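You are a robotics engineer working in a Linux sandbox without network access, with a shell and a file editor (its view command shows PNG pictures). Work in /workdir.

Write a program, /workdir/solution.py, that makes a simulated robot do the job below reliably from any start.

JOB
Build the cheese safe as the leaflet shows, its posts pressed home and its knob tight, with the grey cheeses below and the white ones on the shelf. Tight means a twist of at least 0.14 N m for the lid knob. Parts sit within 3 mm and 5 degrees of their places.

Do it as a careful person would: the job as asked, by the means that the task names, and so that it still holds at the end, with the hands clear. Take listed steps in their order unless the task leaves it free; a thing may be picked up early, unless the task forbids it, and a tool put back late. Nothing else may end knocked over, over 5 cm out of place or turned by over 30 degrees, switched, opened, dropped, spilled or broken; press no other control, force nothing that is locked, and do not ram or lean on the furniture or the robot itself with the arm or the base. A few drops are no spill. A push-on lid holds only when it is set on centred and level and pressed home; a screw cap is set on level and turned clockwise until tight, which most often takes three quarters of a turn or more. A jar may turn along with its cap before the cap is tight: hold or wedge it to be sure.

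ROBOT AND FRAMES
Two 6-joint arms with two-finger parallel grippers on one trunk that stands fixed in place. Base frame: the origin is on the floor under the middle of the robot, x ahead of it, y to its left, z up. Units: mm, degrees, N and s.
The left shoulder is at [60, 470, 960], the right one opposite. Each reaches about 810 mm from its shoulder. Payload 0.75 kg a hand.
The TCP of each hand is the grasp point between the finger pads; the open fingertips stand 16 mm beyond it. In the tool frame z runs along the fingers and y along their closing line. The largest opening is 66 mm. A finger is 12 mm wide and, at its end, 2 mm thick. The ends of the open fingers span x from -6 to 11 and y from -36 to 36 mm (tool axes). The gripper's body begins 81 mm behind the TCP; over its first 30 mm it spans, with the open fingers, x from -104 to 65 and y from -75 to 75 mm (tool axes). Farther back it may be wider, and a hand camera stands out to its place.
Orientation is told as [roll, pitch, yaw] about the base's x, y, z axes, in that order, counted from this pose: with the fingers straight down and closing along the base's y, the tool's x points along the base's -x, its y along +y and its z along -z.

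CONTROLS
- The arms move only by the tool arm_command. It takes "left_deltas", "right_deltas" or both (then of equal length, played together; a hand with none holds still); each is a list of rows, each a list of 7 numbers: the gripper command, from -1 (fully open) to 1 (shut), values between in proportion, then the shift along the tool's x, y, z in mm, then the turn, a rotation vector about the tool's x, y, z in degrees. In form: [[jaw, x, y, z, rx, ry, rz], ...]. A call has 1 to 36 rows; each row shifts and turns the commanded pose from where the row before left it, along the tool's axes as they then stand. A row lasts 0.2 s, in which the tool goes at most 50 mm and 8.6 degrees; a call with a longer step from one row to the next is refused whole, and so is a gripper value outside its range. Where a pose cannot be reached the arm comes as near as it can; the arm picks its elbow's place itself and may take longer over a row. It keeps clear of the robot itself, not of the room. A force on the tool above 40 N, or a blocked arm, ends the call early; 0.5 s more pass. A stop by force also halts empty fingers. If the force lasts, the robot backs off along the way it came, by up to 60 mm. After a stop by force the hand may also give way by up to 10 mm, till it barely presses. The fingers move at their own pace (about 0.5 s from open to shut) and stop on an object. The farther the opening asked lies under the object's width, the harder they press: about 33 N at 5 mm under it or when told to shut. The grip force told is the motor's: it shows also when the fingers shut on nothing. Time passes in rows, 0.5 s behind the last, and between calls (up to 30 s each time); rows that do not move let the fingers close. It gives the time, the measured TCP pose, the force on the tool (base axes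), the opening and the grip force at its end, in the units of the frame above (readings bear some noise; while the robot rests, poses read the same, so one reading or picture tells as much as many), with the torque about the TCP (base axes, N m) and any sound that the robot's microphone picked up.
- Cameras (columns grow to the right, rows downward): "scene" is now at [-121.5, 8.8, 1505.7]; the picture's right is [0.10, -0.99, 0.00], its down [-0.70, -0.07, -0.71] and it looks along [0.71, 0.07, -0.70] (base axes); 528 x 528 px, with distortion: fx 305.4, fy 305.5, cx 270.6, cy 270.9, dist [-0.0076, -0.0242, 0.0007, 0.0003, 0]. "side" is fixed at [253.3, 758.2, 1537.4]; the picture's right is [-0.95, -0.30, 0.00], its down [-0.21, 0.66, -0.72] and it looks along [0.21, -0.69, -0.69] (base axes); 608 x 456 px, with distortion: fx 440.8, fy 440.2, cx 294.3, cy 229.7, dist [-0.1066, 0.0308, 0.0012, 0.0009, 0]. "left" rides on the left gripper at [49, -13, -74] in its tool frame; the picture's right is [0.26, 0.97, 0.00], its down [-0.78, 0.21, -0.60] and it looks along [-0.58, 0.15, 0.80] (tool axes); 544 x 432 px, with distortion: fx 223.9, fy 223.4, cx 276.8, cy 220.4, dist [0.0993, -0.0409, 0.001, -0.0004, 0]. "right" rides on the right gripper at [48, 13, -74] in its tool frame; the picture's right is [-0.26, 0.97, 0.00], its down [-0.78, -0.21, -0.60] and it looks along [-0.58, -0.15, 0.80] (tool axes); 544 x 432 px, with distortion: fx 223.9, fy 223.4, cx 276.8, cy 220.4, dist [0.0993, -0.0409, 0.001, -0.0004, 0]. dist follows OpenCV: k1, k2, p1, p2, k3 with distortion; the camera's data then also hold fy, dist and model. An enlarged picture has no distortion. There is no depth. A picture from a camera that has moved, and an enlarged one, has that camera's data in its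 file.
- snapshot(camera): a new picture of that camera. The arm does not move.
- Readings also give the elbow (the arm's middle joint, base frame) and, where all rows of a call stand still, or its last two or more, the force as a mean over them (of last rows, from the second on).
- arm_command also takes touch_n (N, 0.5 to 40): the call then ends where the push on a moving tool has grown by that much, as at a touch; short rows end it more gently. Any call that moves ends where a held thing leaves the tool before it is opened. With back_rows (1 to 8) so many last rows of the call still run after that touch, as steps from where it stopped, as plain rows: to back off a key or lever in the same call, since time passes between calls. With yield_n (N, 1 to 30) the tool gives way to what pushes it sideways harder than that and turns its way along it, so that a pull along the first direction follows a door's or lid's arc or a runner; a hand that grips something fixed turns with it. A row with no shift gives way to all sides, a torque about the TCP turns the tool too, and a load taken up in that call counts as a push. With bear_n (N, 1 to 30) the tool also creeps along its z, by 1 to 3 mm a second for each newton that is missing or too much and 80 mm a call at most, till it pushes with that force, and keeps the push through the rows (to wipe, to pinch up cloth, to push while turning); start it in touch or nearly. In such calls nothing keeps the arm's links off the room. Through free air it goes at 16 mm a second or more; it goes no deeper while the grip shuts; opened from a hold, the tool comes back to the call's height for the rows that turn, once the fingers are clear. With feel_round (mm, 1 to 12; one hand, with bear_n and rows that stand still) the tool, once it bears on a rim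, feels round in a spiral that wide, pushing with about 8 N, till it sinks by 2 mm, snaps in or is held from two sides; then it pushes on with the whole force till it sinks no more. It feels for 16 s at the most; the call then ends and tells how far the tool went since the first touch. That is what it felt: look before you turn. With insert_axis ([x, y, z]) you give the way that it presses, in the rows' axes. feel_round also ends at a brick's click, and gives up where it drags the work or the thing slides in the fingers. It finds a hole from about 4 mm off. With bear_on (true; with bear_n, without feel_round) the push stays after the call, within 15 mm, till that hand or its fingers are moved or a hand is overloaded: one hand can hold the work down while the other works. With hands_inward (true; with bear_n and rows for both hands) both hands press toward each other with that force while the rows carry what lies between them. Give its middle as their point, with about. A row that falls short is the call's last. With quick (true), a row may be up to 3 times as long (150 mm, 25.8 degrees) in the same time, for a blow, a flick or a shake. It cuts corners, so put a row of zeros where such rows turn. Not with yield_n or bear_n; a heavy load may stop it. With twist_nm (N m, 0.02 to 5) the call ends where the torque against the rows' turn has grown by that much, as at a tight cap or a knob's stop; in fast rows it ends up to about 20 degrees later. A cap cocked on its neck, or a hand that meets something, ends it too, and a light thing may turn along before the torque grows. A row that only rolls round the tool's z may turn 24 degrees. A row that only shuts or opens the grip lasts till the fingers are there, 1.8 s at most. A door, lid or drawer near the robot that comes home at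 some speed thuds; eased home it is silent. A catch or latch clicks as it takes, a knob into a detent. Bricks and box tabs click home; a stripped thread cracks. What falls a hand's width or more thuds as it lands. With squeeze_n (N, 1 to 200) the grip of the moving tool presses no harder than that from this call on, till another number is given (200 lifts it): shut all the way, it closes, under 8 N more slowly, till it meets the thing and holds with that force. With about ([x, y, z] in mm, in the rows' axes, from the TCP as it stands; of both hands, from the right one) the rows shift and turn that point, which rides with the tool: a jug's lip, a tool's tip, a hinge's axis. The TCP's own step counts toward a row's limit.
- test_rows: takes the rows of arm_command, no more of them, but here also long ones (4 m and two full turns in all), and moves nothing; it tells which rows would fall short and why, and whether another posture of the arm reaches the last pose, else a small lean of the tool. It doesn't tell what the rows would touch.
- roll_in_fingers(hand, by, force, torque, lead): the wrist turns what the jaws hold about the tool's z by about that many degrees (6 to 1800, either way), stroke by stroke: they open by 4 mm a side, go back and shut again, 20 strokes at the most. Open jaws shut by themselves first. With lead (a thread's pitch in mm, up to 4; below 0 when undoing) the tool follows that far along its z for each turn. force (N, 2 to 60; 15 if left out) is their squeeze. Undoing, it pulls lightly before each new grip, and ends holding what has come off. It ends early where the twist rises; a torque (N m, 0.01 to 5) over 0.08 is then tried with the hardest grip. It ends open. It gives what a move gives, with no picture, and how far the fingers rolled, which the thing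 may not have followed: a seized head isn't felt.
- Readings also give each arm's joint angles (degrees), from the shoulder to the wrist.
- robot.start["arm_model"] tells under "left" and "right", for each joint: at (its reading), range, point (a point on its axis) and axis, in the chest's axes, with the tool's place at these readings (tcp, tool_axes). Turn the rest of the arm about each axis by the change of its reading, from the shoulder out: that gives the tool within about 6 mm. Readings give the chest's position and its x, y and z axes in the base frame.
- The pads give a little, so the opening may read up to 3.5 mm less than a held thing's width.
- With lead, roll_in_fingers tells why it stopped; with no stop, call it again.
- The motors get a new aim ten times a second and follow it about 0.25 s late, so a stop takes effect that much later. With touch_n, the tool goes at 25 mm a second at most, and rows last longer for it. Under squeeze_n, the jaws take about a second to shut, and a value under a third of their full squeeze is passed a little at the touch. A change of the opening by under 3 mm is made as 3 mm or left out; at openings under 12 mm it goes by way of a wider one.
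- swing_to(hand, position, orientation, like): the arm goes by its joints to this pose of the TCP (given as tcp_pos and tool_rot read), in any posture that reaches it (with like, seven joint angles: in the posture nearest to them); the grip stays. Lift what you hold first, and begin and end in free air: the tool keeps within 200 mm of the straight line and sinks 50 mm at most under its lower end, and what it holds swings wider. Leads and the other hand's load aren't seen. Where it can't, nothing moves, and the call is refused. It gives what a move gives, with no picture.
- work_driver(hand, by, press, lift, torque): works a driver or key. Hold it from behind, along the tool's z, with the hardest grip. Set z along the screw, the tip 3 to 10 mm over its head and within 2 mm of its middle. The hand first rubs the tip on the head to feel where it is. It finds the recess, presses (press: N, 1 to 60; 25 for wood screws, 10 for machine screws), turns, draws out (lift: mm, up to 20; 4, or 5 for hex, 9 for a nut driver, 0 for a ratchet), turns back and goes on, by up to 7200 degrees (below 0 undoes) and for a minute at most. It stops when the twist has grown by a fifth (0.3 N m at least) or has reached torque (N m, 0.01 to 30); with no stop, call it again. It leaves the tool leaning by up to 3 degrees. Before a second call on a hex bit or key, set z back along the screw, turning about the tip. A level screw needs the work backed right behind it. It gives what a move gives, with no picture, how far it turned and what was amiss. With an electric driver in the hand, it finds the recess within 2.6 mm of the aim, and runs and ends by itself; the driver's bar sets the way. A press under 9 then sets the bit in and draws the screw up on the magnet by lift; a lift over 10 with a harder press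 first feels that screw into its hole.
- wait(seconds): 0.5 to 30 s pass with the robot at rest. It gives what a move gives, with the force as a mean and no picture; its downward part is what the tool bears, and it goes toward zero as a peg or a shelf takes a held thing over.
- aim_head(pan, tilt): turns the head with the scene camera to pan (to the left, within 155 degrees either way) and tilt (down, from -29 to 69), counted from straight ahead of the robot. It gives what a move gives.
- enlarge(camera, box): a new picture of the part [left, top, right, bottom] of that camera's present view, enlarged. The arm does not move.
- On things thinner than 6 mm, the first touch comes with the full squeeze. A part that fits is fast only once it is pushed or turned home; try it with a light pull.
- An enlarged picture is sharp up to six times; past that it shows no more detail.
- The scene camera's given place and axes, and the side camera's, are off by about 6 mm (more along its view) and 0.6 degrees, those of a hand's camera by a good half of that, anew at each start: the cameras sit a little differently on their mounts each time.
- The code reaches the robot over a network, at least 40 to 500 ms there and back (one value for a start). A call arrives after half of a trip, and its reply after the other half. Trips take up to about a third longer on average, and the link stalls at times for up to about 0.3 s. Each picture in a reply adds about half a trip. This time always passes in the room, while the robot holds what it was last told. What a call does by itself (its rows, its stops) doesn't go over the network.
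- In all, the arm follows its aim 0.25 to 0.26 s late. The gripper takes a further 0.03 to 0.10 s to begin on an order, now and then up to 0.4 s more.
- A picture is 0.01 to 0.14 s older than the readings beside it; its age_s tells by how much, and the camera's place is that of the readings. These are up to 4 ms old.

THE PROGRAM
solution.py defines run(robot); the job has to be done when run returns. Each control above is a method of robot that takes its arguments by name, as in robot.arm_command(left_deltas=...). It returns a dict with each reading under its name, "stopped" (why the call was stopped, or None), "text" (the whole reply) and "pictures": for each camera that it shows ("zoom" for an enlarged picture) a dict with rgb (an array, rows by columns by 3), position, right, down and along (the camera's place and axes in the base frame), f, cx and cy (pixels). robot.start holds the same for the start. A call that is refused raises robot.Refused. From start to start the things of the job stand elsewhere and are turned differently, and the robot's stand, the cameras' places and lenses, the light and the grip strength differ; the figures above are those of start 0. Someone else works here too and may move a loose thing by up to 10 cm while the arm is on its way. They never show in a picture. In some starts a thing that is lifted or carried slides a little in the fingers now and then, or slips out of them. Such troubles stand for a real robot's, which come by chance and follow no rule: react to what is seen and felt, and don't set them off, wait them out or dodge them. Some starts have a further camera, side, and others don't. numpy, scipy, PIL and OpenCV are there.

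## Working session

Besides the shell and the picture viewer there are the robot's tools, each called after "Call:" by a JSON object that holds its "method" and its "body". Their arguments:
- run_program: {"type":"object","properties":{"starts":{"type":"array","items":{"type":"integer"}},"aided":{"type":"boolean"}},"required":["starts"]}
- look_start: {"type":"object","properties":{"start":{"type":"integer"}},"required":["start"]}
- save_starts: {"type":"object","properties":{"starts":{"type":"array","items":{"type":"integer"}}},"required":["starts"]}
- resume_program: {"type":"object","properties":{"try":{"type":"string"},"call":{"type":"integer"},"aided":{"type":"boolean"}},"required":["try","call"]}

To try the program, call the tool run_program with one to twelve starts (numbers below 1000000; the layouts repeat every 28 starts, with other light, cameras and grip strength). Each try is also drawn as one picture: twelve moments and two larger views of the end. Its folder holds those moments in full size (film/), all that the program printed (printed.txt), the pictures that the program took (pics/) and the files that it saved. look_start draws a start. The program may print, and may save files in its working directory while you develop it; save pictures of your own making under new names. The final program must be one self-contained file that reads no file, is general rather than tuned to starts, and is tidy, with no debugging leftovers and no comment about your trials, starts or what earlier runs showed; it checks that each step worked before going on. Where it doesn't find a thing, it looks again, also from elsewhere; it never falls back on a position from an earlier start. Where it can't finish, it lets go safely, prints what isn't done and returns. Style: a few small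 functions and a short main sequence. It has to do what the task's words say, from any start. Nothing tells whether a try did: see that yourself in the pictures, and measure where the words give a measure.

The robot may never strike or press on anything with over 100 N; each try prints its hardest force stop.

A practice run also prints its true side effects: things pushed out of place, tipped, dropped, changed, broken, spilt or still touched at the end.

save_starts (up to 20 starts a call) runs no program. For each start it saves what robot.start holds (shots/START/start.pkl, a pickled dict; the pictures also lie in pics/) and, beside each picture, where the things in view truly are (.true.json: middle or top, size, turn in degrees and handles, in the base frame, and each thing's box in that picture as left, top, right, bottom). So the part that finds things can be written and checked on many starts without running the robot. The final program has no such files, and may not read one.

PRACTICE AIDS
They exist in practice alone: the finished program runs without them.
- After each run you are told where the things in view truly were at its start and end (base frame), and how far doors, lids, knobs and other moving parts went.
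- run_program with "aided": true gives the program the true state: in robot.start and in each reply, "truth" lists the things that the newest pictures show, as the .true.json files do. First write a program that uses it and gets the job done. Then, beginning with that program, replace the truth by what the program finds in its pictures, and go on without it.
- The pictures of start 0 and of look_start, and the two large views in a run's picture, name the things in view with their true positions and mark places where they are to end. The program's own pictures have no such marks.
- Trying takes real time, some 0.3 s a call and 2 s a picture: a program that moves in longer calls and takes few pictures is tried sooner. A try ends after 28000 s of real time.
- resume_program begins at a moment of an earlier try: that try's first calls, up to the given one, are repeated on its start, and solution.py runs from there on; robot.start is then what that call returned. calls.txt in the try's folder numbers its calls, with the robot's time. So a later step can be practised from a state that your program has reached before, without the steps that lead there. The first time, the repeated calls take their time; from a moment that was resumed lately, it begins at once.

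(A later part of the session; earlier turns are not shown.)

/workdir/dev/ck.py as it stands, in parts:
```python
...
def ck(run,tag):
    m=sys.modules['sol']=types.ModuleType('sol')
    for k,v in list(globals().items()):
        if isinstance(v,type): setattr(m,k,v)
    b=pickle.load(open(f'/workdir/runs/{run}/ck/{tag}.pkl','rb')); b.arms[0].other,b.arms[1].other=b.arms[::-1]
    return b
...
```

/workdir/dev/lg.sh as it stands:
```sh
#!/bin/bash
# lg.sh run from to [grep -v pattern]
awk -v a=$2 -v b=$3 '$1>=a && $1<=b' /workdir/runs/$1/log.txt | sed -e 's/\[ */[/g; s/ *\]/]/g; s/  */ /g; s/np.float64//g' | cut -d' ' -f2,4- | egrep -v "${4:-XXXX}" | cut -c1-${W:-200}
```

```bash
cd /workdir && W=220 dev/lg.sh 028_start131 555 680 "move l [0-9]+ at.*free" | cut -c1-220 | tail -90
```

```text
612 TRUE in base [-0.1 2. 90.] tilt 0 yaw 0.0 | believed [0.7 1.9 89.] | base [522.0, 108.0, 805.0] -92.0 [521.7 114. 827.]
612 > sink
616 fit ['l221'] base:16/0.94 post:129/0.95 post:85/0.94 long :57/0.70 end p:37/0.81 end p:36/0.64 grey :4/0.00 | | chi 1
616 fit ['s1667'] base:126/0.96 lid:25/1.00 post:162/0.91 post:149/0.81 post:96/0.82 long :6/0.83 end p:10/0.80 end p:58/0.97 grey :26/0.88 | | chi 2
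616 fit ['r567'] base:35/0.89 post:160/0.80 post:9/0.56 post:108/0.85 post:93/0.89 long :78/0.90 end p:63/0.73 end p:173/0.95 white:5/0.40 | | chi 1
616 fit ['l221', 's1667', 'r567'] shelf:602/0.79 | | chi 4
616 fit ['l221', 's1667', 'r567'] shelf:608/0.79 | | chi 4
616 fit ['l221', 's1667', 'r567'] shelf:605/0.79 | | chi 3
616 REL True ((-1.0),) [1.43 -2.48 1.13 -0.31 0.13 0.06]
616 TRUE in base [1.9 2.1 91.] tilt 1 yaw 1.0 | believed [2.4 1.5 90.7] | base [522.0, 108.0, 805.0] -92.0 [521.9 114. 827.]
616 > leave
621 fit ['l221'] base:22/0.73 lid:14/0.93 shelf:220/0.76 post:124/0.86 post:58/0.91 long :76/0.87 end p:115/0.92 end p:88/0.89 grey :4/0.50 white:9/1.00 knob:19/0.79 | shelf(3.2,0.4) | chi 6
621 fit ['s1665'] base:123/0.96 lid:24/1.00 shelf:182/0.84 post:161/0.89 post:153/0.85 post:95/0.80 end p:6/1.00 end p:61/0.90 grey :26/0.85 | shelf(0.2,0.4) | chi 3
621 fit ['r566'] base:33/0.88 shelf:220/0.88 post:161/0.79 post:37/0.81 post:106/0.88 post:92/0.88 long :80/0.86 end p:84/0.73 end p:175/0.95 white:21/0.95 | shelf(0.8,0.1) | chi 7
621 LEFT shelf [1.25 -2.09 -0.82 0.36 0.27 0.16] sits False
621 TRUE in base [1.9 2.1 89.] tilt 0 yaw 1.0 | believed [2.2 1.3 88.8] | base [522.0, 108.0, 805.0] -92.0 [522. 114.1 826.9]
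621 > choose
621 PLAN shelf left final cost 1.1 grip [0. 6.15 34.67] tilt 40 roll 180 head -1 -1 spare 109 110 slide 0
622 sync r told jump [0.71 -1.56 1.56 0.05 0.04 0.02]
624 move r 25 at [411. -688.5 1136.1] err [0.38 0.56 0.92] [-0.1 0.12 -0.08] F [3.6 -1.6 2.9] op 65.8 
624 > grasp
625 sync l told jump [-0.08 -0.2 -0.07 -0. -0. 0.]
626 move l 1 at [485.5 118.4 967.1] err [-0.4 1.89 -0.67] [0.08 -0.22 0.06] F [-2.3 3.2 -0.1] op 35.5 
627 fit ['l221'] base:28/0.75 lid:13/0.85 post:130/0.89 post:60/0.97 long :79/0.80 end p:114/0.93 end p:86/0.84 grey :4/0.50 white:9/1.00 knob:19/0.74 | | chi 1
627 fit ['l221'] shelf:220/0.78 | shelf(0.5,0.4) | chi 1
627 fit ['l221'] shelf:220/0.77 | shelf(0.7,0.2) | chi 1
628 move l 3 at [503. 116.5 948.4] err [0.53 0.23 -0.01] [-0.18 -0.32 -0.07] F [-2.1 1.9 0.] op 35.5 
629 fit ['l221'] base:28/0.89 post:150/0.89 post:76/0.97 long :58/0.79 end p:58/0.91 end p:89/0.88 knob:8/1.00 | | chi 1
629 fit ['l221'] shelf:220/0.82 | shelf(0.2,0.4) | chi 0
630 move l 3 at [519.4 114.9 929.9] err [1.04 -0.61 0.72] [-0.22 -0.37 -0.33] F [-2.8 3. 0.8] op 35.5 
631 move l 1 at [518.7 115.1 928.9] err [0.34 -0.36 -0.2] [-0.06 0.13 -0.19] F [-2.8 2.4 -0.7] op 35.5 
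632 fit ['l221'] base:26/0.88 shelf:220/0.83 post:125/0.93 post:80/0.90 long :79/0.87 end p:31/0.87 end p:36/0.72 | | chi 2
634 TEXT arm_command stopped in row 8 (left hand): the held thing left the tool; the commanded pose is now the measured one ['stopped in row 8 (left hand): the held thing left the tool; the commanded pose is now the meas
635 sync l rest jump [-0.57 -0.51 -0.1 0.17 -0.2 -0.08]
636 sync r rest jump [-0.41 -0.01 -0.04 0. -0.1 -0.]
636 TROUBLE stopped in row 8 (left hand): the held thing left the tool; the commanded pose is now the measured one @ drive<glide<hoist<take<mount
637 > withdraw
639 > withdraw
640 sync l told jump [-0.29 -0.2 -0.12 0.1 -0.1 -0.]
642 move l 37 at [408.4 687.3 1135.6] err [-2.24 -1.76 0.48] [-0.28 0.3 -0.11] F [2.6 1.4 1.9] op 9.9 
646 > find
646 fit ['s875'] | | chi 0
646 FOUND shelf None [[522.0, 110.0, 915.0]]
647 sync l told jump [1.72 1.11 -0.57 -0.06 0.09 -0.54]
649 move l 27 at [399. 332.5 1074.] err [-0.96 2.53 -0.4] [0.38 -0.01 -0.14] F [2.7 -0.5 1.6] op 9.9 
650 > find
650 FOUND shelf None [[522.0, 110.0, 915.0]]
651 sync l told jump [-2.73 2.01 -0.18 0.07 -0.15 0.2]
652 move l 13 at [499.7 260.3 1074.9] err [-0.33 0.25 0.43] [0.16 -0.1 0.11] F [-2.9 2.4 -1.3] op 9.9 
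653 > find
653 FOUND shelf None [[522.0, 110.0, 915.0]]
654 sync l told jump [0.46 3.57 -0.3 -0.01 0.04 -0.03]
655 move l 12 at [420. 69.1 1074.5] err [-0.04 -0.85 0.07] [-0.05 0.17 -0.01] F [-2.5 4.5 -2.3] op 9.9 
656 > find
656 FOUND shelf None [[522.0, 110.0, 915.0]]
657 sync l told jump [-0.83 2.81 -1.16 -0.05 0. -0.01]
659 move l 39 at [410.9 688.6 1135.8] err [0.23 -0.49 0.65] [0.1 -0.06 0.19] F [2.9 0.9 1.5] op 9.9 
660 sync r told jump [0. 0. 0. 0. 0. 0.]
662 move r 26 at [400.5 -330.8 1076.3] err [0.52 -0.83 1.91] [0.2 -0.16 -0.39] F [0.9 0.6 0.4] op 65.8 
663 > find
663 fit ['r221'] | | chi 0
663 fit ['r221'] | | chi 0
663 fit ['r221'] | | chi 0
663 fit ['r221'] | | chi 0
663 fit ['r221'] | | chi 0
663 fit ['r221'] | | chi 0
663 fit ['r221'] | | chi 0
663 fit ['r221'] | | chi 0
663 fit ['r221'] | | chi 0
663 fit ['r221'] | | chi 0
663 FOUND shelf None [[522.0, 110.0, 915.0]]
664 sync r told jump [-0.82 -3.19 0.48 -0.01 -0.03 -0.34]
665 move r 13 at [500.3 -260.3 1074.1] err [0.26 -0.29 -0.34] [0.07 -0.06 0.27] F [-3.3 -1.2 -1.8] op 65.8 
666 > find
666 FOUND shelf None [[522.0, 110.0, 915.0]]
667 sync r told jump [1.7 -4.96 -0.08 0.28 0.12 -0.01]
668 move r 12 at [418.5 -68.6 1074.] err [-1.5 1.43 -0.44] [-0.21 -0.06 0.21] F [-3.2 -4.1 -2.] op 65.8 
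669 > find
669 FOUND shelf None [[522.0, 110.0, 915.0]]
670 sync r told jump [1.01 -4.02 0.02 0.22 0.04 0.03]
672 move r 39 at [410.1 -688.7 1133.8] err [-0.55 0.45 -1.34] [0.2 0.21 -0.09] F [3.3 -0.8 2.1] op 65.8 
672 TROUBLE the shelf is nowhere to be seen @ relocate<recover<_run_code<_run_module_as_main
672 > withdraw
672 > withdraw
676 > find
676 FOUND shelf None [[522.0, 110.0, 915.0]]
677 sync l told jump [-0.04 -0.09 -0.2 0. -0.1 0.]
679 move l 27 at [399.3 331.4 1074.5] err [-0.69 1.38 0.09] [-0.1 -0.11 -0.01] F [1.8 -0.6 -0.1] op 9.9 
680 > find
680 FOUND shelf None [[522.0, 110.0, 915.0]]
```

```bash
cd /workdir && W=200 dev/lg.sh 028_start112 905 1190 "fit \[|sync" | awk '!/move r [0-9]+ at.*push/ || NR%1==0' | cut -c1-170 | grep -v "^[0-9]* move" | tr '\n' ';' | sed 's/TWIST/T/g' | cut -c1-6000
```

```text
906 REL None () [-0.78 -1.04 6.51 -0.53 0.48 0.03];906 TRUE in base [-3. 0.3 143.] tilt 0 yaw 0.0 | believed [-0.6 -0.9 145.5] | base [522.0, 78.0, 805.0] -84.0 [520.7 80.5 827.3];906 > sink;910 REL True ((-1.0),) [-0.03 0.2 -0.83 -0.18 0.29 -0.34];910 TRUE in base [-1.9 1.2 135.] tilt 0 yaw 0.0 | believed [0.1 0.3 138.2] | base [522.0, 78.0, 805.0] -84.0 [520.6 80.5 827.2];910 > leave;915 LEFT lid [-0.72 0.16 -0.16 -0.31 0.45 -0.37] sits True;915 TRUE in base [-1.9 1.2 135.] tilt 0 yaw 0.0 | believed [-0.6 0.3 138.8] | base [522.0, 78.0, 805.0] -84.0 [520.6 80.5 827.2];915 STATE offs [-0.36 -0.09 0.12 0.21 1.01 0.28] [1.77 0.02 -0.24 -3.25 -1.15 1.85] cam [0.5 2.77 5.7 -0.1 0.12 -0.13] [0.56 2.01 4.26 -0.18 0.27 0.31] eye [1.66 3.5 7.49;915 CHECKPOINT 16 call 915;915 STEP 17 knob;915 > choose;915 PLAN knob right final cost 2.7 grip [-0.65 -1.13 29.83] tilt 52 roll 0 head 61 46 spare 142 22 slide 0;917 > grasp;931 > withdraw;932 > put_in;937 > line_up;946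 REL None () [-0.32 0.1 10.51 -0.28 -0.27 0.13];946 TRUE in base [-2. 0.2 171.] tilt 4 yaw -44.0 | believed [-0.5 0.9 169.8] | base [522.0, 78.0, 805.0] -84.0 [520.7 80.5 827.2];946 > set_on_stud;952 TEXT arm_command None ['the right tool went since the first touch: [1.2, 0.8, -0.2]'] None;956 REL True () [-0.84 0.12 1.18 -1.78 -0.55 2.27];956 TRUE in base [0.1 1. 161.] tilt 0 yaw -42.0 | believed [0.2 2.2 160.8] | base [521.0, 78.0, 805.0] -84.0 [520.6 80.1 827.1];956 > leave;961 LEFT knob [-0.39 -0.2 -0.15 -0.08 -0.21 -0.] sits True;961 TRUE in base [0.1 1. 161.] tilt 0 yaw -42.0 | believed [0.5 1.1 159.5] | base [521.0, 78.0, 805.0] -84.0 [520.4 80.1 827.1];961 STATE offs [-0.36 -0.09 0.11 0.22 1.01 0.3] [1.74 0.02 -0.22 -3.26 -1.17 1.78] cam [0.51 2.76 5.7 -0.11 0.11 -0.14] [0.68 2.01 4.26 -0.18 0.19 0.3] eye [2.03 3.47 7.4;961 CHECKPOINT 17 call 961;961 STEP 18 tightening the knob;971 T 0;972 T 0.07;973 T 0.06;974 T 0.05;975 T 0.01;976 T 0.06;977 T 0.08;978 T 0.03;979 T 0.05;980 T 0.07;981 T 0.05;988 T 0.05;989 T 0.05;990 T 0.09;991 T 0.06;992 T 0.04;993 T 0.03;994 T 0.02;995 T 0.0;996 T 0.07;997 T 0.06;1703.7 ['l221'] lid:68/0.91 knob:65/0.82 | lid(0.8,0.1) knob(0.2,0.5) | chi 2;1703.7 ['s1521'] base:23/0.87 lid:106/0.98 post:93/0.97 post:113/0.95 long :112/0.95 | base(0.6,0.0) lid(0.7,0.0) | chi 2;1706.2 l 1 at [518.3 80.1 999.3] err [-0.85 -0.25 0.35] [-0.27 0.13 0.01] F [-1.9 3.6 -0.2] op 51.5 ;1709.4 l 3 at [518.3 80.2 998.7] err [0.08 0.31 -0.16] [-0.04 0.14 0.01] F [4.2 -5.6 2.1] op 32.5 {'push': (0, 0, -2), 'free': False};1709.4 0.08;1710.8 l 3 at [518.2 80.5 998.7] err [0.02 0.39 -0.15] [-0.02 0.15 0.26] F [2.2 -2.9 1.] op 32.5 {'push': (0, 0, -2), 'free': False};1710.8 0.06;1712.1 l 3 at [518.3 81.1 998.5] err [0.04 0.8 -0.39] [0.01 0.1 0.03] F [3.5 -3.1 0.4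] op 32.5 {'push': (0, 0, -2), 'free': False};1712.1 0.04;1713.6 l 3 at [518.2 81.5 998.4] err [-0.2 0.99 -0.53] [0.13 0.15 0.04] F [2.6 -2.6 0.9] op 32.5 {'push': (0, 0, -2), 'free': False};1713.6 0.04;1714.9 l 3 at [518.3 81.6 998.5] err [-0.19 0.93 -0.43] [0.11 -0.09 0.09] F [3.8 -2.7 2.] op 32.5 {'push': (0, 0, -2), 'free': False};1714.9 0.01;1716.7 l 3 at [519.4 80.8 998.4] err [0.8 -0.03 -0.5] [0.35 0.05 -0.26] F [-2.8 2.4 1.6] op 32.5 {'push': (0, 0, -2), 'free': False};1716.7 0.03;1718.0 l 3 at [519.8 80.9 998.3] err [1.07 -0.03 -0.6] [0.25 -0.03 -0.33] F [-2.6 1.3 0.3] op 32.5 {'push': (0, 0, -2), 'free': False};1718.0 0.03;1719.3 l 3 at [519.9 81.1 998.2] err [0.98 0.08 -0.67] [0.31 -0.06 -0.05] F [-2.1 0.7 1.1] op 32.5 {'push': (0, 0, -2), 'free': False};1719.3 0.03;1720.7 l 3 at [520. 81.2 998.2] err [0.89 0.22 -0.67] [-0.16 -0.31 0.16] F [-2.3 -0.2 1.4] op 32.5 {'push': (0, 0, -2), 'free': False};1720.7 0.06;1722.0 l 3 at [520.4 81.2 998.1] err [1.09 0.16 -0.81] [-0.03 -0.17 0.27] F [-1.5 1.3 0.] op 32.5 {'push': (0, 0, -2), 'free': False};1722.0 0.09;1727.8 l 10 at [519.3 80.5 998.4] err [0.06 0.16 -0.54] [-0.23 -0.07 -0.09] F [-2.3 2.4 0.3] op 51.5 ;1727.8 ['l221'] lid:64/0.84 knob:67/0.78 | lid(0.7,0.1) knob(0.1,0.4) | chi 2;1727.8 ['s1521'] base:21/0.90 lid:106/0.99 post:91/1.00 post:113/0.92 long :114/0.95 | | chi 2;1730.3 l 1 at [520.4 79. 998.9] err [0.98 -0.16 0.08] [0.04 0.33 0.21] F [-2.6 4.3 -0.8] op 51.5 ;1733.5 l 3 at [518.8 79.5 998.8] err [0.79 -0.4 -0.02] [-0.02 -0.02 0.13] F [4.4 -4.8 1.4] op 32.5 {'push': (0, 0, -2), 'free': False};1733.5 0.04;1734.8 l 3 at [518.3 80.2 998.6] err [0.23 0.08 -0.21] [-0.05 -0.11 -0.02] F [4.8 -4.1 0.3] op 32.5 {'push': (0, 0, -2), 'free': False};1734.8 0.06;1736.2 l 3 at [518. 80.4 998.6] err [-0.05 0.08 -0.24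] [-0.09 -0.25 -0.24] F [4.8 -4.2 0.7] op 32.5 {'push': (0, 0, -2), 'free': False};1736.2 0.06;1737.5 l 3 at [518.2 80.8 998.7] err [0.06 0.35 -0.11] [-0.09 -0.14 -0.22] F [1.6 -3.3 0.6] op 32.5 {'push': (0, 0, -2), 'free': False};1737.5 0.05;1738.8 l 3 at [518.1 80.6 998.6] err [-0.22 -0.07 -0.19] [0.04 0.02 -0.26] F [3.1 -1.2 1.5] op 32.5 {'push': (0, 0, -2), 'free': False};1738.8 0.01;1740.3 l 3 at [518.3 80.5 998.6] err [-0.13 -0.3 -0.25] [0.31 0.16 -0.4] F [-2.3 0.9 0.3] op 32.5 {'push': (0, 0, -2), 'free': False};1740.3 0.06;1741.6 l 3 at [518.3 80.5 998.3] err [-0.27 -0.39 -0.58] [0.21 -0.07 -0.11] F [-3.4 2. 1.] op 32.5 {'push': (0, 0, -2), 'free': False};1741.6 0.04;1742.9 l 3 at [518.5 80.7 998.4] err [-0.29 -0.28 -0.41] [0.16 -0.13 -0.33] F [-3.3 1.6 1.7] op 32.5 {'push': (0, 0, -2), 'free': False};1742.9 0.06;1744.2 l 3 at [518.5 80.8 998.4] err [-0.49 -0.2 -0.42] [-0.04 -0.18 -0.08] F [-3. 0.3 1.5] op 32.5 {'push': (0, 0, -2), 'free': False};1744.2 0.04;1745.5 l 3 at [518.2 80.8 998.4] err [-0.91 -0.26 -0.46] [-0.1 -0.19 0.09] F [-4. 1.2 1.] op 32.5 {'push': (0, 0, -2), 'free': False};1745.5 0.08;1751.6 l 10 at [519.5 79. 999.6] err [0. -0.14 0.79] [-0.04 0.01 0.06] F [-2.9 3.9 -0.5] op 51.5 ;1751.6 ['l221'] lid:67/0.85 knob:68/0.59 | lid(1.4,0.2) knob(0.1,0.5) | chi 4;1751.6 ['s1521'] base:23/0.78 lid:107/0.98 post:93/0.99 post:114/0.96 long :113/0.96 | lid(0.7,0.3) | chi 3;1751.6 ['l221',
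```

View /workdir/runs/028_start112/film.png

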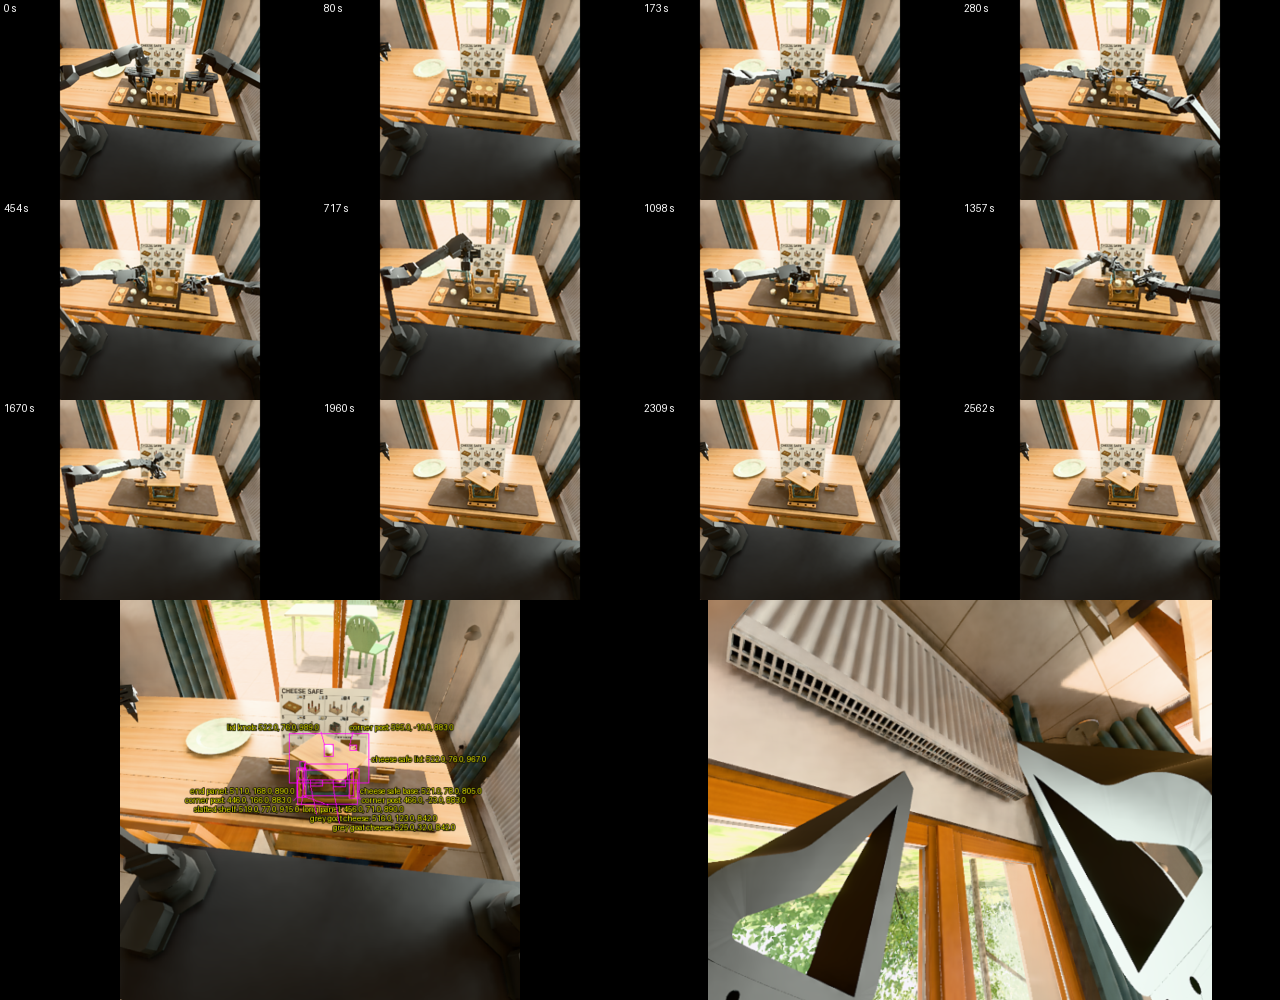

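```bash
cd /workdir && grep -n "" runs/028_start112/log.txt | awk -F: '{ $1=""; print }' | awk '$1>=1118 && $1<=1172' | sed -e 's/\[ */[/g; s/ *\]/]/g; s/  */ /g; s/{.*}//' | cut -c1-170
```

```text
 1119 1876.2 fit ['l221'] lid 63/0.79 knob 63/0.76 | | chi 2
 1119 1876.2 fit ['s1521'] base 22/0.82 lid 108/0.97 post 95/1.00 post 118/0.92 long 111/0.89 | | chi 0
 1120 1878.8 move l 1 at [519.8 78.6 997.1] err [1.12 0.57 -0.1] [-0.09 -0.15 0.] F [-2.1 4.2 -0.2] op 51.8 
 1121 1879.7 move l 1 at [519.8 78.4 997.2] err [1.12 0.37 0.] [-0.09 -0.15 -0.] F [-1.7 2.4 -0.2] op 51.8 
 1123 1882.8 move l 3 at [517.6 79.4 997.3] err [-0.55 -0.48 0.09] [-0.04 -0.06 -0.45] F [3.3 -4.4 2.2] op 32.5 
 1123 1882.8 TWIST 0.05
 1124 1884.2 move l 3 at [516.9 79.9 997.2] err [-1.22 -0.2 0.01] [-0.11 -0.35 -0.39] F [2. -4. 1.3] op 32.5 
 1124 1884.2 TWIST 0.07
 1125 1885.5 move l 3 at [516.9 80.2 997.2] err [-1.27 -0.1 -0.04] [-0.09 -0.19 -0.32] F [1.2 -3.1 1.8] op 32.5 
 1125 1885.5 TWIST 0.04
 1126 1886.8 move l 3 at [516.9 80.5 997.2] err [-1.31 0.05 -0.02] [0.03 -0.01 -0.43] F [1.7 -2.7 1.5] op 32.5 
 1126 1886.8 TWIST 0.11
 1127 1887.7 move l 1 at [516.9 80.7 997.2] err [-1.35 0.2 -0.06] [-0.01 -0.04 -0.44] F [2.7 -3.2 2.2] op 32.5 
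 1127 1887.7 TWIST 0.05
 1128 1888.8 move l 1 at [518.8 79.2 997.] err [0.45 -1.33 -0.24] [-0.07 -0.22 0.04] F [-7.4 6.2 2.8] op 32.5 
 1128 1888.8 TWIST 0.05
 1129 1889.9 move l 1 at [518.4 79.9 997.1] err [0.1 -0.7 -0.11] [0.02 -0.13 -0.23] F [3.3 -4.8 1.1] op 32.5 
 1129 1889.9 TWIST 0.02
 1130 1891.3 move l 3 at [519.1 79.9 996.9] err [0.6 -0.8 -0.28] [0.4 -0.09 -1.13] F [-5.7 3.4 2.4] op 32.5 
 1130 1891.3 TWIST 0.04
 1131 1892.6 move l 3 at [519.3 79.9 996.9] err [0.68 -0.97 -0.27] [0.33 -0.05 -0.99] F [-4. 3.3 1.1] op 32.5 
 1131 1892.6 TWIST 0.03
 1132 1894.0 move l 3 at [519.4 80.1 996.9] err [0.63 -0.82 -0.26] [-0.14 -0.21 -1.01] F [-3.8 2.5 1.2] op 32.5 
 1132 1894.0 TWIST 0.08
 1133 1895.3 move l 3 at [519.5 80.2 996.8] err [0.51 -0.82 -0.37] [-0.04 -0.22 -0.78] F [-3.4 1.2 1.3] op 32.5 
 1133 1895.3 TWIST 0.05
 1134 1896.7 move l 3 at [519.8 80.3 996.8] err [0.58 -0.76 -0.38] [-0.22 -0.23 -0.81] F [-3. 0.8 0.5] op 32.5 
 1134 1896.7 TWIST 0.02
 1135 1897.8 move l 1 at [519.8 80.3 996.9] err [0.56 -0.75 -0.31] [-0.15 -0.29 -0.74] F [-3.6 1.2 0.7] op 32.5 
 1135 1897.8 TWIST 0.08
 1137 1903.9 move l 10 at [518.5 77.9 996.6] err [-0.18 -0.14 -0.6] [-0.02 0.18 -0.25] F [-2.4 3.2 -0.4] op 51.5 
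 1139 1903.9 fit ['l221'] lid 62/0.84 knob 65/0.83 | | chi 2
 1139 1903.9 fit ['s1521'] base 22/0.86 lid 108/0.98 post 94/0.97 post 117/0.94 long 112/0.90 | | chi 1
 1140 1906.5 move l 1 at [518.8 78.6 1001.9] err [0.35 0.51 5.09] [-0.2 -0.24 0.36] F [-0.1 0.3 -2.5] op 51.5 
 1141 1907.8 move l 1 at [518.1 77.2 991.2] err [-0.29 -0.86 -5.66] [0.17 0.22 -0.59] F [1. -0.9 0.1] op 51.5 
 1142 1909.2 move l 1 at [518.3 78. 1001.2] err [-0.13 -0.08 4.39] [-0.14 -0.23 -0.16] F [0.5 0. -1.5] op 51.5 
 1143 1910.4 move l 1 at [517.2 78.3 989.5] err [-1.22 0.22 -7.34] [0.5 0.58 -0.23] F [-0.5 2. 0.6] op 51.5 
 1145 1913.7 move l 3 at [516.4 79. 987.8] err [-1.67 -0.79 -9.04] [0.42 0.75 -0.09] F [3. -4.1 -1.6] op 31.0 
 1145 1913.7 TWIST 0.06
 1146 1915.2 move l 3 at [516.3 79.7 987.6] err [-1.79 -0.31 -9.24] [0.56 0.77 -0.04] F [2.6 -2.9 -2.4] op 31.0 
 1146 1915.2 TWIST 0.08
 1147 1916.5 move l 3 at [516.4 80.1 987.6] err [-1.74 -0.09 -9.27] [0.7 0.82 0.16] F [2. -3.9 -2.4] op 31.0 
 1147 1916.5 TWIST 0.05
 1148 1917.8 move l 3 at [517. 80.6 987.6] err [-1.25 0.23 -9.24] [0.78 0.61 -0.11] F [2.1 -2.6 -1.3] op 31.0 
 1148 1917.8 TWIST 0.04
 1149 1919.1 move l 3 at [517.9 80.8 988.1] err [-0.42 0.3 -8.74] [0.91 0.58 -0.46] F [-0.7 1.1 -4.9] op 31.0 
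 1149 1919.1 TWIST 0.04
 1150 1920.8 move l 3 at [517.2 79.8 990.2] err [-1.27 -0.88 -6.63] [0.56 0.59 -0.96] F [-5.2 3.8 -0.2] op 31.0 
 1150 1920.8 TWIST 0.11
 1151 1921.8 move l 1 at [517. 80.1 992.7] err [-1.53 -0.56 -4.13] [0.38 0.71 -0.85] F [-1.9 1.1 -5.7] op 31.0 
 1151 1921.8 TWIST 0.05
 1152 1922.8 move l 1 at [517.6 81.5 996.3] err [-0.98 0.78 -0.57] [0.34 -0.06 -0.83] F [-2.3 0.6 -4.8] op 31.0 
 1152 1922.8 TWIST 0.03
 1153 1923.8 move l 1 at [518.9 79.4 993.] err [0.32 -1.38 -3.86] [0.6 0.12 -0.98] F [-4.5 2. 0.] op 31.0 
 1153 1923.8 TWIST 0.12
 1154 1925.0 move l 1 at [517.3 80.6 996.] err [-1.29 -0.17 -0.87] [0.39 0.14 -0.97] F [-1. -0.1 -5.5] op 31.0 
 1154 1925.0 TWIST -0.03
 1155 1926.1 move l 1 at [518.2 79.6 993.1] err [-0.48 -1.2 -3.77] [0.39 0.21 -0.98] F [-5.3 3.1 0.3] op 31.0 
 1155 1926.1 TWIST 0.11
 1156 1927.0 move l 1 at [517.8 78.5 993.] err [-0.95 -2.32 -3.82] [0.27 0.08 -0.92] F [-3.8 2.2 -1.1] op 31.0 
 1156 1927.0 TWIST 0.12
 1157 1927.9 move l 1 at [518.4 79.8 993.1] err [-0.33 -1.11 -3.74] [0.26 0.21 -1.1] F [-4.5 3. -0.4] op 31.0 
 1157 1927.9 TWIST 0.1
 1158 1928.8 move l 1 at [518. 79.5 993.1] err [-0.79 -1.39 -3.7] [0.16 0.04 -0.96] F [-3.6 1. -1.2] op 31.0 
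 1158 1928.8 TWIST 0.14
 1159 1929.8 move l 1 at [518.8 80.4 993.2] err [-0.05 -0.54 -3.67] [0.18 0.17 -0.93] F [-4.2 3. -1.1] op 31.0 
 1159 1929.8 TWIST 0.14
 1160 1930.7 move l 1 at [518.2 79.7 993.1] err [-0.7 -1.19 -3.75] [0.06 0.07 -0.76] F [-4.2 1.8 -0.5] op 31.0 
 1160 1930.7 TWIST 0.12
 1161 1931.5 move l 1 at [518.4 80.1 993.1] err [-0.54 -0.81 -3.73] [0.11 0.14 -0.85] F [-4.6 2. -0.9] op 31.0 
 1161 1931.5 TWIST 0.11
 1162 1932.5 move l 1 at [518.5 80.7 993.1] err [-0.49 -0.24 -3.72] [0.09 0.06 -0.88] F [-3.8 1.7 -1.1] op 31.0 
 1162 1932.5 TWIST 0.12
 1163 1933.6 move l 1 at [519.1 81.2 993.] err [0.08 0.27 -3.83] [0.26 0.07 -0.99] F [-4. 1.6 -1.] op 31.0 
 1163 1933.6 TWIST 0.09
 1164 1934.9 move l 1 at [519.5 80.9 993.] err [0.36 -0.03 -3.83] [0.12 0.11 -1.08] F [-3. 1.8 -1.9] op 31.0 
 1164 1934.9 TWIST 0.1
 1165 1935.8 move l 1 at [519.4 81.3 993.] err [0.23 0.36 -3.85] [0.1 0.03 -0.7] F [-3.6 2.3 -2.1] op 31.0 
 1165 1935.8 TWIST 0.11
 1166 1936.9 move l 1 at [519.7 81.5 993.] err [0.51 0.58 -3.88] [0.18 0.02 -0.71] F [-3.6 1.3 -1.9] op 31.0 
 1166 1936.9 TWIST 0.09
 1168 1943.0 move l 10 at [518.6 77.3 998.5] err [0.18 -0.78 1.7] [-0.02 -0.21 -0.11] F [-2.8 4.2 -0.4] op 51.8 
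 1170 1943.0 fit ['l221'] lid 62/0.08 knob 62/0.48 | hand(0.8,0.0) base(0.8,0.1) lid(1.9,0.0) knob(0.4,0.6) | chi 20
 1170 1943.0 fit ['l221'] knob 61/0.46 | hand(0.6,0.0) base(0.8,0.1) lid(2.1,0.0) | chi 16
 1170 1943.0 fit ['s1521'] base 22/0.82 lid 106/0.13 post 99/0.97 post 117/0.93 long 113/0.68 | base(1.0,0.2) lid(2.7,2.2) | chi 25
 1170 1943.0 fit ['s1521'] base 22/0.82 post 97/0.99 post 118/0.94 long 114/0.70 | base(0.9,0.2) | chi 5
 1170 1943.0 fit ['l221', 's1521'] knob 58/0.41 | knob(0.8,0.9) | chi 2
 1170 1943.0 fit ['l221', 's1521'] knob 59/0.25 | knob(5.4,7.9) | chi 2
 1170 1943.0 TROUBLE the knob is not where it was @ miss<look<look<tighten
 1170 1943.0 > withdraw
 1172 1947.8 move l 5 at [479. 71.5 1027.6] err [-2.1 0.49 -1.51] [0.5 -0.05 0.] F [2.6 -3.7 -0.3] op 62.0 
 1172 1947.8 > withdraw
```

```bash
cd /workdir && awk '$1>=961 && $1<=1145' runs/028_start112/log.txt | grep -E "move|sync" | grep -v push | sed -e 's/\[ */[/g; s/ *\]/]/g; s/  */ /g; s/{.*}//' | cut -c1-130; cat dev/ck.py; python3 - <<'E'
import sys; sys.path.insert(0,'/workdir/dev')
from ck import *
for s in (112,113,115,117):
  for k in (5,10,17,18):
    try: b=ck(f'028_start{s}',k)
    except Exception as e: print(e); continue
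    print(s,k,b.arms[0].trim[1:].round(2).tolist())
E
```

```text
 962 1634.6 sync r told jump [0.05 -1.2 0.14 -0.01 -0.03 0.13]
 964 1646.2 move r 37 at [410.3 -689.4 1140.5] err [-0.32 -0.3 5.31] [-0.67 -0.61 -0.14] F [1.6 -2.3 1.2] op 43.7 
 965 1647.1 sync l told jump [0. 0. 0. 0. 0. 0.]
 966 1653.8 move l 28 at [488.6 74.9 1024.7] err [-0.31 -0.67 0.52] [0.08 0.15 -0.03] F [-0.3 0.4 1.5] op 51.1 
 969 1656.9 move l 4 at [518.6 80.3 1001.3] err [-0.35 -0.86 2.66] [-0.65 -0. 0.01] F [-2.7 3.8 -0.5] op 51.1 
 970 1658.0 move l 1 at [518.8 81.8 997.4] err [-0.17 0.63 -1.2] [0.31 0.06 -0.04] F [1. -0.6 1.3] op 51.1 
 983 1679.6 move l 10 at [519.4 81.7 999.8] err [0.42 0.53 1.18] [0.04 0.12 -0.05] F [-2.5 2.6 -0.5] op 51.8 
 986 1682.2 move l 1 at [519.3 82. 999.2] err [0.54 0.47 0.42] [-0.06 -0.09 -0.01] F [3.2 -3.9 0.3] op 51.8 
 999 1703.7 move l 10 at [518.8 81.6 999.8] err [-0.04 0.07 1.02] [0.1 -0.27 -0.15] F [-2.8 3.8 0.] op 51.5 
1002 1706.2 move l 1 at [518.3 80.1 999.3] err [-0.85 -0.25 0.35] [-0.27 0.13 0.01] F [-1.9 3.6 -0.2] op 51.5 
1015 1727.8 move l 10 at [519.3 80.5 998.4] err [0.06 0.16 -0.54] [-0.23 -0.07 -0.09] F [-2.3 2.4 0.3] op 51.5 
1018 1730.3 move l 1 at [520.4 79. 998.9] err [0.98 -0.16 0.08] [0.04 0.33 0.21] F [-2.6 4.3 -0.8] op 51.5 
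1031 1751.6 move l 10 at [519.5 79. 999.6] err [0. -0.14 0.79] [-0.04 0.01 0.06] F [-2.9 3.9 -0.5] op 51.5 
1034 1754.3 move l 1 at [517.3 80.5 998.9] err [0.27 0.53 0.05] [-0.25 -0.19 0.08] F [3. -3.9 0.] op 51.5 
1050 1777.8 move l 10 at [516.8 80.2 999.2] err [-0.24 0.31 0.34] [-0.06 0.16 -0.11] F [-1.6 2.8 -0.5] op 51.8 
1053 1780.5 move l 1 at [517.1 80. 998.1] err [-0.73 0.3 -0.24] [-0.07 -0.03 0.07] F [-3.4 4.1 -0.3] op 51.8 
1066 1802.1 move l 10 at [516.6 79.6 998.1] err [-1.21 -0.09 -0.24] [-0.1 -0.24 -0.11] F [-1.9 3.8 -0.8] op 51.8 
1069 1804.5 move l 1 at [518.5 79.7 998.5] err [0.36 0.84 0.26] [0.09 0.13 0.03] F [-2.6 3.4 -1.2] op 51.8 
1082 1826.2 move l 10 at [518.2 79.5 997.6] err [0.08 0.65 -0.63] [0.03 0.12 -0.14] F [-2.6 3.2 -0.4] op 51.8 
1085 1828.6 move l 1 at [518.5 79.2 996.9] err [-0.04 0.27 -1.] [0.04 -0.07 0.12] F [-2.1 4.1 0.2] op 51.8 
1098 1849.8 move l 10 at [518.4 78.8 997.] err [-0.12 -0.12 -0.91] [-0.19 -0.22 -0.19] F [-2.5 4.6 -0.6] op 51.8 
1101 1852.2 move l 1 at [518.7 79.1 997.2] err [0.17 0.52 -0.39] [-0.06 -0.28 0.28] F [-3. 3.5 -0.2] op 51.8 
1117 1876.2 move l 10 at [519.1 78.9 997.7] err [0.57 0.32 0.18] [-0.24 0.01 -0.17] F [-2.5 3.3 0.2] op 51.8 
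1120 1878.8 move l 1 at [519.8 78.6 997.1] err [1.12 0.57 -0.1] [-0.09 -0.15 0.] F [-2.1 4.2 -0.2] op 51.8 
1121 1879.7 move l 1 at [519.8 78.4 997.2] err [1.12 0.37 0.] [-0.09 -0.15 -0.] F [-1.7 2.4 -0.2] op 51.8 
1137 1903.9 move l 10 at [518.5 77.9 996.6] err [-0.18 -0.14 -0.6] [-0.02 0.18 -0.25] F [-2.4 3.2 -0.4] op 51.5 
1140 1906.5 move l 1 at [518.8 78.6 1001.9] err [0.35 0.51 5.09] [-0.2 -0.24 0.36] F [-0.1 0.3 -2.5] op 51.5 
1141 1907.8 move l 1 at [518.1 77.2 991.2] err [-0.29 -0.86 -5.66] [0.17 0.22 -0.59] F [1. -0.9 0.1] op 51.5 
1142 1909.2 move l 1 at [518.3 78. 1001.2] err [-0.13 -0.08 4.39] [-0.14 -0.23 -0.16] F [0.5 0. -1.5] op 51.5 
1143 1910.4 move l 1 at [517.2 78.3 989.5] err [-1.22 0.22 -7.34] [0.5 0.58 -0.23] F [-0.5 2. 0.6] op 51.5 
# loads a checkpoint offline: b = ck('017_start6','grey0')
exec(open('/workdir/dev/plans.py').read().split("if __name__")[0])
import types
class Spy:
    pass
def log(*a): pass
def ck(run,tag):
    m=sys.modules['sol']=types.ModuleType('sol')
    for k,v in list(globals().items()):
        if isinstance(v,type): setattr(m,k,v)
    b=pickle.load(open(f'/workdir/runs/{run}/ck/{tag}.pkl','rb')); b.arms[0].other,b.arms[1].other=b.arms[::-1]
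    return b
def loadview(run,n):
    d=pickle.load(open(f'/workdir/runs/{run}/views/{n:04d}.pkl','rb'))
    d['rgb']=cv2.imdecode(d['rgb'],1)[...,::-1].copy()
    v=View(d,Camera(d['name'],d,d['T'],None)); sh={**SHAPES,'hand':GRIPPER}
    return v,[Body(nm,sh[nm],T) for nm,T,p in d['bodies'] if nm in sh],[p for nm,T,p in d['bodies'] if nm in sh]
112 5 [[-0.04, 0.16, -0.01, 0.16, -0.06, 0.05], [0.02, 0.03, -0.23, 0.15, 0.11, -0.22]]
112 10 [[0.03, 0.04, -0.0, 0.2, -0.01, 0.17], [-0.0, -0.06, -0.13, -0.02, 0.09, -0.09]]
112 17 [[-0.01, -0.02, 0.19, 0.2, 0.09, 0.02], [0.05, -0.0, -0.22, 0.07, -0.06, -0.14]]
[Errno 2] No such file or directory: '/workdir/runs/028_start112/ck/18.pkl'
113 5 [[0.03, 0.03, -0.03, 0.03, 0.01, -0.25], [-0.08, 0.01, -0.28, 0.19, -0.17, -0.11]]
113 10 [[0.03, 0.03, -0.07, 0.03, -0.04, -0.12], [-0.1, -0.06, 0.01, 0.22, -0.01, -0.03]]
113 17 [[0.09, 0.0, 0.15, 0.12, -0.06, 0.13], [-0.04, 0.12, -0.21, -0.02, -0.09, -0.05]]
113 18 [[-0.09, 0.13, -0.32, 0.13, 0.24, -0.21], [-0.22, 0.17, -0.52, 0.15, 0.22, -0.15]]
115 5 [[-0.08, 0.17, -0.14, 0.19, -0.07, 0.16], [-0.01, 0.28, -0.33, 0.05, 0.03, -0.31]]
115 10 [[0.0, -0.16, 0.46, 0.2, -0.03, 0.38], [0.06, -0.16, 0.12, -0.06, -0.35, -0.09]]
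115 17 [[0.01, 0.07, 0.2, 0.1, 0.2, 0.1], [-0.08, 0.11, -0.26, -0.02, -0.04, -0.19]]
115 18 [[0.09, 0.29, 0.38, 0.21, 0.11, 0.07], [-0.12, -0.09, -0.46, -0.0, -0.07, -0.44]]
117 5 [[0.01, 0.14, -0.15, -0.1, -0.18, 0.29], [-0.1, 0.06, -0.01, -0.12, -0.09, -0.29]]
117 10 [[0.05, -0.19, 0.06, 0.05, 0.07, 0.21], [-0.12, -0.09, -0.2, -0.05, -0.24, -0.18]]
117 17 [[0.07, -0.01, 0.08, 0.19, 0.02, 0.11], [-0.15, 0.1, -0.29, 0.08, 0.03, -0.21]]
117 18 [[0.11, 0.09, -0.23, -0.09, 0.51, 0.08], [-0.1, 0.02, -0.43, 0.12, 0.21, -0.11]]
```

```bash
cd /workdir && ls runs/028_start112/; sed -n '1136,1146p' runs/028_start112/calls.txt | cut -c1-400; for r in runs/02[68]_*; do echo -n "${r:5} "; grep -E "move [lr] 1 at" $r/log.txt | grep -v "{" | sed -e 's/.*err \[ *//' | awk '{e=sqrt($1*$1+$2*$2+$3*$3); n++; s+=e*e; if(e>3)k++; if(e>m)m=e} END {printf "n=%d rms=%.2f >3:%d max=%.1f\n", n, sqrt(s/n), k, m}'; done
```

```text
calls.txt
ck
film
film.png
log.txt
ov
pano
pics
printed.txt
solution.py
views
1136 1899.1 s arm_command
1137 1903.9 s arm_command
1138 1904.1 s enlarge
1139 1904.5 s enlarge
1140 1906.5 s arm_command
1141 1907.8 s arm_command
1142 1909.2 s arm_command
1143 1910.4 s arm_command
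1144 1912.2 s arm_command
1145 1913.7 s arm_command
1146 1915.2 s arm_command
026_start100 n=226 rms=2.67 >3:48 max=9.5
026_start102 n=36 rms=1.83 >3:4 max=3.5
026_start103 n=82 rms=2.11 >3:12 max=6.5
026_start106 n=239 rms=2.47 >3:47 max=8.4
026_start110 n=150 rms=2.48 >3:19 max=9.6
026_start84 n=197 rms=2.85 >3:52 max=10.9
026_start85 n=137 rms=2.51 >3:20 max=9.7
026_start89 n=134 rms=2.20 >3:19 max=6.9
026_start90 n=210 rms=2.42 >3:36 max=8.2
026_start96 n=193 rms=2.78 >3:38 max=10.3
028_start112 n=99 rms=2.75 >3:17 max=11.4
028_start113 n=122 rms=2.93 >3:25 max=13.0
028_start115 n=201 rms=3.60 >3:63 max=14.0
028_start117 n=215 rms=2.27 >3:32 max=10.9
028_start118 n=138 rms=2.40 >3:26 max=7.5
028_start130 n=37 rms=1.80 >3:3 max=3.6
028_start131 n=67 rms=2.12 >3:7 max=5.9
028_start132 n=271 rms=2.45 >3:41 max=11.0
028_start134 n=210 rms=2.24 >3:26 max=8.0
028_start138 n=152 rms=2.38 >3:19 max=10.5
```

```bash
cd /workdir && awk '/STEP/{st=$4} /> /{fn=$4} /move [lr] [0-9]+ at/ && !/\{/ {l=$0; sub(/.*err \[ */,"",l); split(l,a," "); e=sqrt(a[1]^2+a[2]^2+a[3]^2); if(e>5) print $1, "step",st,fn,$4,$5, a[1],a[2],a[3]}' runs/028_start115/log.txt | tr '\n' ';' | cut -c1-2500; echo; W=150 dev/lg.sh 028_start115 905 960 "fit|TRUE" | cut -c1-130 | head -60
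```

```text
96 step 2 put_in r 42 -1.29 4.56 -1.65];170 step 3 put_in r 25 -0.92 1.26 5.82];415 step 7 line_up l 1 2.36 -2.65 9.47];416 step 7 line_up l 1 1.64 -2.14 4.87];460 step 8 put_in r 25 2.65 -3.17 -3.21];537 step 9 line_up r 1 -1.02 -0.47 8.06];539 step 9 line_up r 1 1.3 0.78 -5.05];540 step 9 line_up r 1 0.76 -0.13 10.38];544 step 9 line_up r 1 -1.19 -0.59 9.77];558 step 9 line_up r 1 -0.88 -2.52 -5.96];619 step 10 line_up l 2 0.48 -0.93 11.4;673 step 11 put_in l 53 2.39 2.46 -3.8;778 step 14 line_up l 1 -2.28 -0.56 5.16];779 step 14 line_up l 1 -1.39 -0.32 5.46];785 step 14 line_up l 1 1.16 0.49 -6.36];871 step 15 line_up r 1 2.11 -0.08 -7.73];877 step 15 line_up r 1 1.4 -0.42 -6.39];885 step 15 line_up r 1 0.16 -1.13 5.29];886 step 15 line_up r 1 0.15 -0.04 -5.43];946 step 16 put_in r 41 -9.03 3.73 -12.49];953 step 16 line_up r 2 -3.94 1.56 -8.15];954 step 16 line_up r 1 -0.91 -2.07 -8.12];955 step 16 line_up r 1 -3.82 1.39 -6.71];961 step 16 line_up r 1 0.07 0.44 -7.27];963 step 16 line_up r 1 -0.02 1.11 -6.81];967 step 16 line_up r 1 -0.03 0.68 -5.46];968 step 16 line_up r 1 0.64 -1.38 -6.76];975 step 16 line_up r 1 -0.04 -1.46 -5.35];981 step 16 line_up r 1 0.18 0.51 5.91];982 step 16 line_up r 1 2.26 0.54 -5.01];1008 step 17 grasp r 3 0.56 4.97 2.77];1011 step 17 grasp r 1 5.26 1.55 12.9;1046 step 17 line_up r 1 -1.62 0.62 12.3;1048 step 17 line_up r 1 -1.62 -0.11 7.09];1072 step 18 leave r 34 -3.2 0.71 7.63];1182 step 18 leave l 1 1.11 0.42 5.06];1233 step 18 leave l 1 0.87 4.68 -3.05];

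905 REL True (np.int64(110),) [0.16 0.36 110.29 0.11 -0.03 -0.06]
906 > sink
907 move r 7 at [465.2 4.6 1032.4] err [0.68 -1.33 1.55] [0.19 0.02 -0.36] F [0.1 0.6 1.] op 5.3 {'free': False}
910 REL True (np.int64(80),) [-0.12 0.65 81.28 0.14 -0.14 0.]
911 > sink
912 move r 9 at [465.3 5.1 991.4] err [0.84 -1.06 0.44] [0.13 -0.16 -0.14] F [0.9 1. 0.4] op 5.3 {'free': False}
915 REL True (np.int64(40),) [0.4 0.4 40.58 0.1 -0.35 0.01]
916 > sink
917 move r 7 at [465.2 6.3 961.2] err [0.98 -0.38 1.48] [0.23 0.02 -0.11] F [0.4 -0.9 0.3] op 5.3 {'free': False}
920 REL True ((9.0),) [-0.19 1.28 10.92 -0.08 0.1 -0.11]
920 > leave
922 move r 5 at [475.7 -35.1 986.4] err [0.88 -1.05 0.68] [-0.01 0.11 -0.63] F [3.8 2.1 -0.4] op 16.2 {'free': False}
925 LEFT long panel [-0.19 1.15 -0.28 -0.12 0.11 0.01] sits True
925 STATE offs [-0.73 -0.08 -0.12 2.24 -1.14 2.12] [0.62 -0.04 0.01 -2.57 -0.91 0.32] cam [2.39 0.87 0.41 0.04 0.02 -0.06] [-3.28 
925 CHECKPOINT 15 call 925
925 STEP 16 lid
925 > choose
925 PLAN lid right final cost 3.0 grip [-6.3 -7.51 29.83] tilt 44 roll 180 head 53 65 spare 290 38 slide 0
926 sync l told jump [-0.78 -0.87 -1.4 0.03 0.05 -0.03]
928 move l 20 at [412.9 689.6 1131.1] err [2.22 0.45 -4.03] [-0.33 0.41 0.02] F [-1.7 -1. -2.4] op 65.9 
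928 > grasp
929 sync r told jump [0.04 -0.02 -0.14 -0.01 -0. -0.05]
930 move r 31 at [438.6 -368.8 852.1] err [0.06 -2.13 1.08] [-0.05 -0.24 -0.13] F [2. -0.2 -1.2] op 26.3 
932 move r 3 at [446.4 -351.6 832.] err [-3.28 -1.31 -1.01] [-0.26 0.41 -0.03] F [-2. -0.9 1.] op 26.3 
934 move r 3 at [460.7 -339.2 816.4] err [-0.19 -2.9 1.33] [0.22 -0.22 -0.18] F [-5.3 -2.5 9.8] op 26.2 
935 move r 1 at [462.3 -338.3 816.3] err [1.35 -2.01 1.26] [0. -0.33 -0.1] F [-4. -2.3 6.7] op 26.5 
936 move r 1 at [462.4 -338. 816.2] err [1.47 -1.73 1.17] [0.01 -0.17 -0.36] F [-1.1 -2.9 10.6] op 26.0 
937 move r 1 at [462.2 -337.8 816.3] err [1.27 -1.55 1.25] [0.14 -0.01 -0.35] F [1. -1.6 8.2] op 26.7 
940 move r 3 at [457.6 -336. 835.6] err [-3.24 1.03 -4.86] [-0.69 0.42 0.4] F [0.8 -0.7 -5.3] op 7.0 {'push': (0, 0, 0), 'free': F
942 > withdraw
943 move r 1 at [457.6 -333.2 835.9] err [0.37 1.15 -0.36] [-0.53 -0.16 0.54] F [1.5 -0.2 -4.3] op 7.0 {'push': (0, 0, 0), 'free':
943 > put_in
944 sync r told jump [0.18 -0.78 0.4 -0.03 -0.1 -0.07]
946 move r 41 at [511.5 26.1 989.6] err [-9.03 3.73 -12.49] [-0.99 0.91 1.03] F [-3.4 -3.2 -3.8] op 7.0 
947 sync l told jump [0.49 0.03 0.01 -0.01 0.2 0.01]
949 move l 18 at [472.2 236. 1064.1] err [1.76 -0.2 -2.05] [0.23 0.35 0.22] F [0.8 0.3 1.] op 65.9 
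949 > line_up
953 move r 2 at [516.3 23. 988.5] err [-3.94 1.56 -8.15] [-0.31 0.76 0.36] F [4.4 4.1 -2.2] op 7.0 
954 move r 1 at [519.3 19.4 988.6] err [-0.91 -2.07 -8.12] [-0.51 0.79 -0.12] F [1.4 1.1 -4.1] op 7.0 
955 move r 1 at [516.4 22.8 990.] err [-3.82 1.39 -6.71] [-0.79 0.22 0.43] F [0.4 0.2 -4.6] op 7.0 
956 move r 1 at [517.1 21.7 993.1] err [-3.11 0.25 -3.54] [-0.39 0.33 0.12] F [0.5 0.9 -4.7] op 7.0 
960 move r 1 at [519.4 19.2 994.2] err [-0.77 -2.32 -2.75] [-0.28 0.5 0.11] F [2.1 1.7 -3.3] op 7.0 
```

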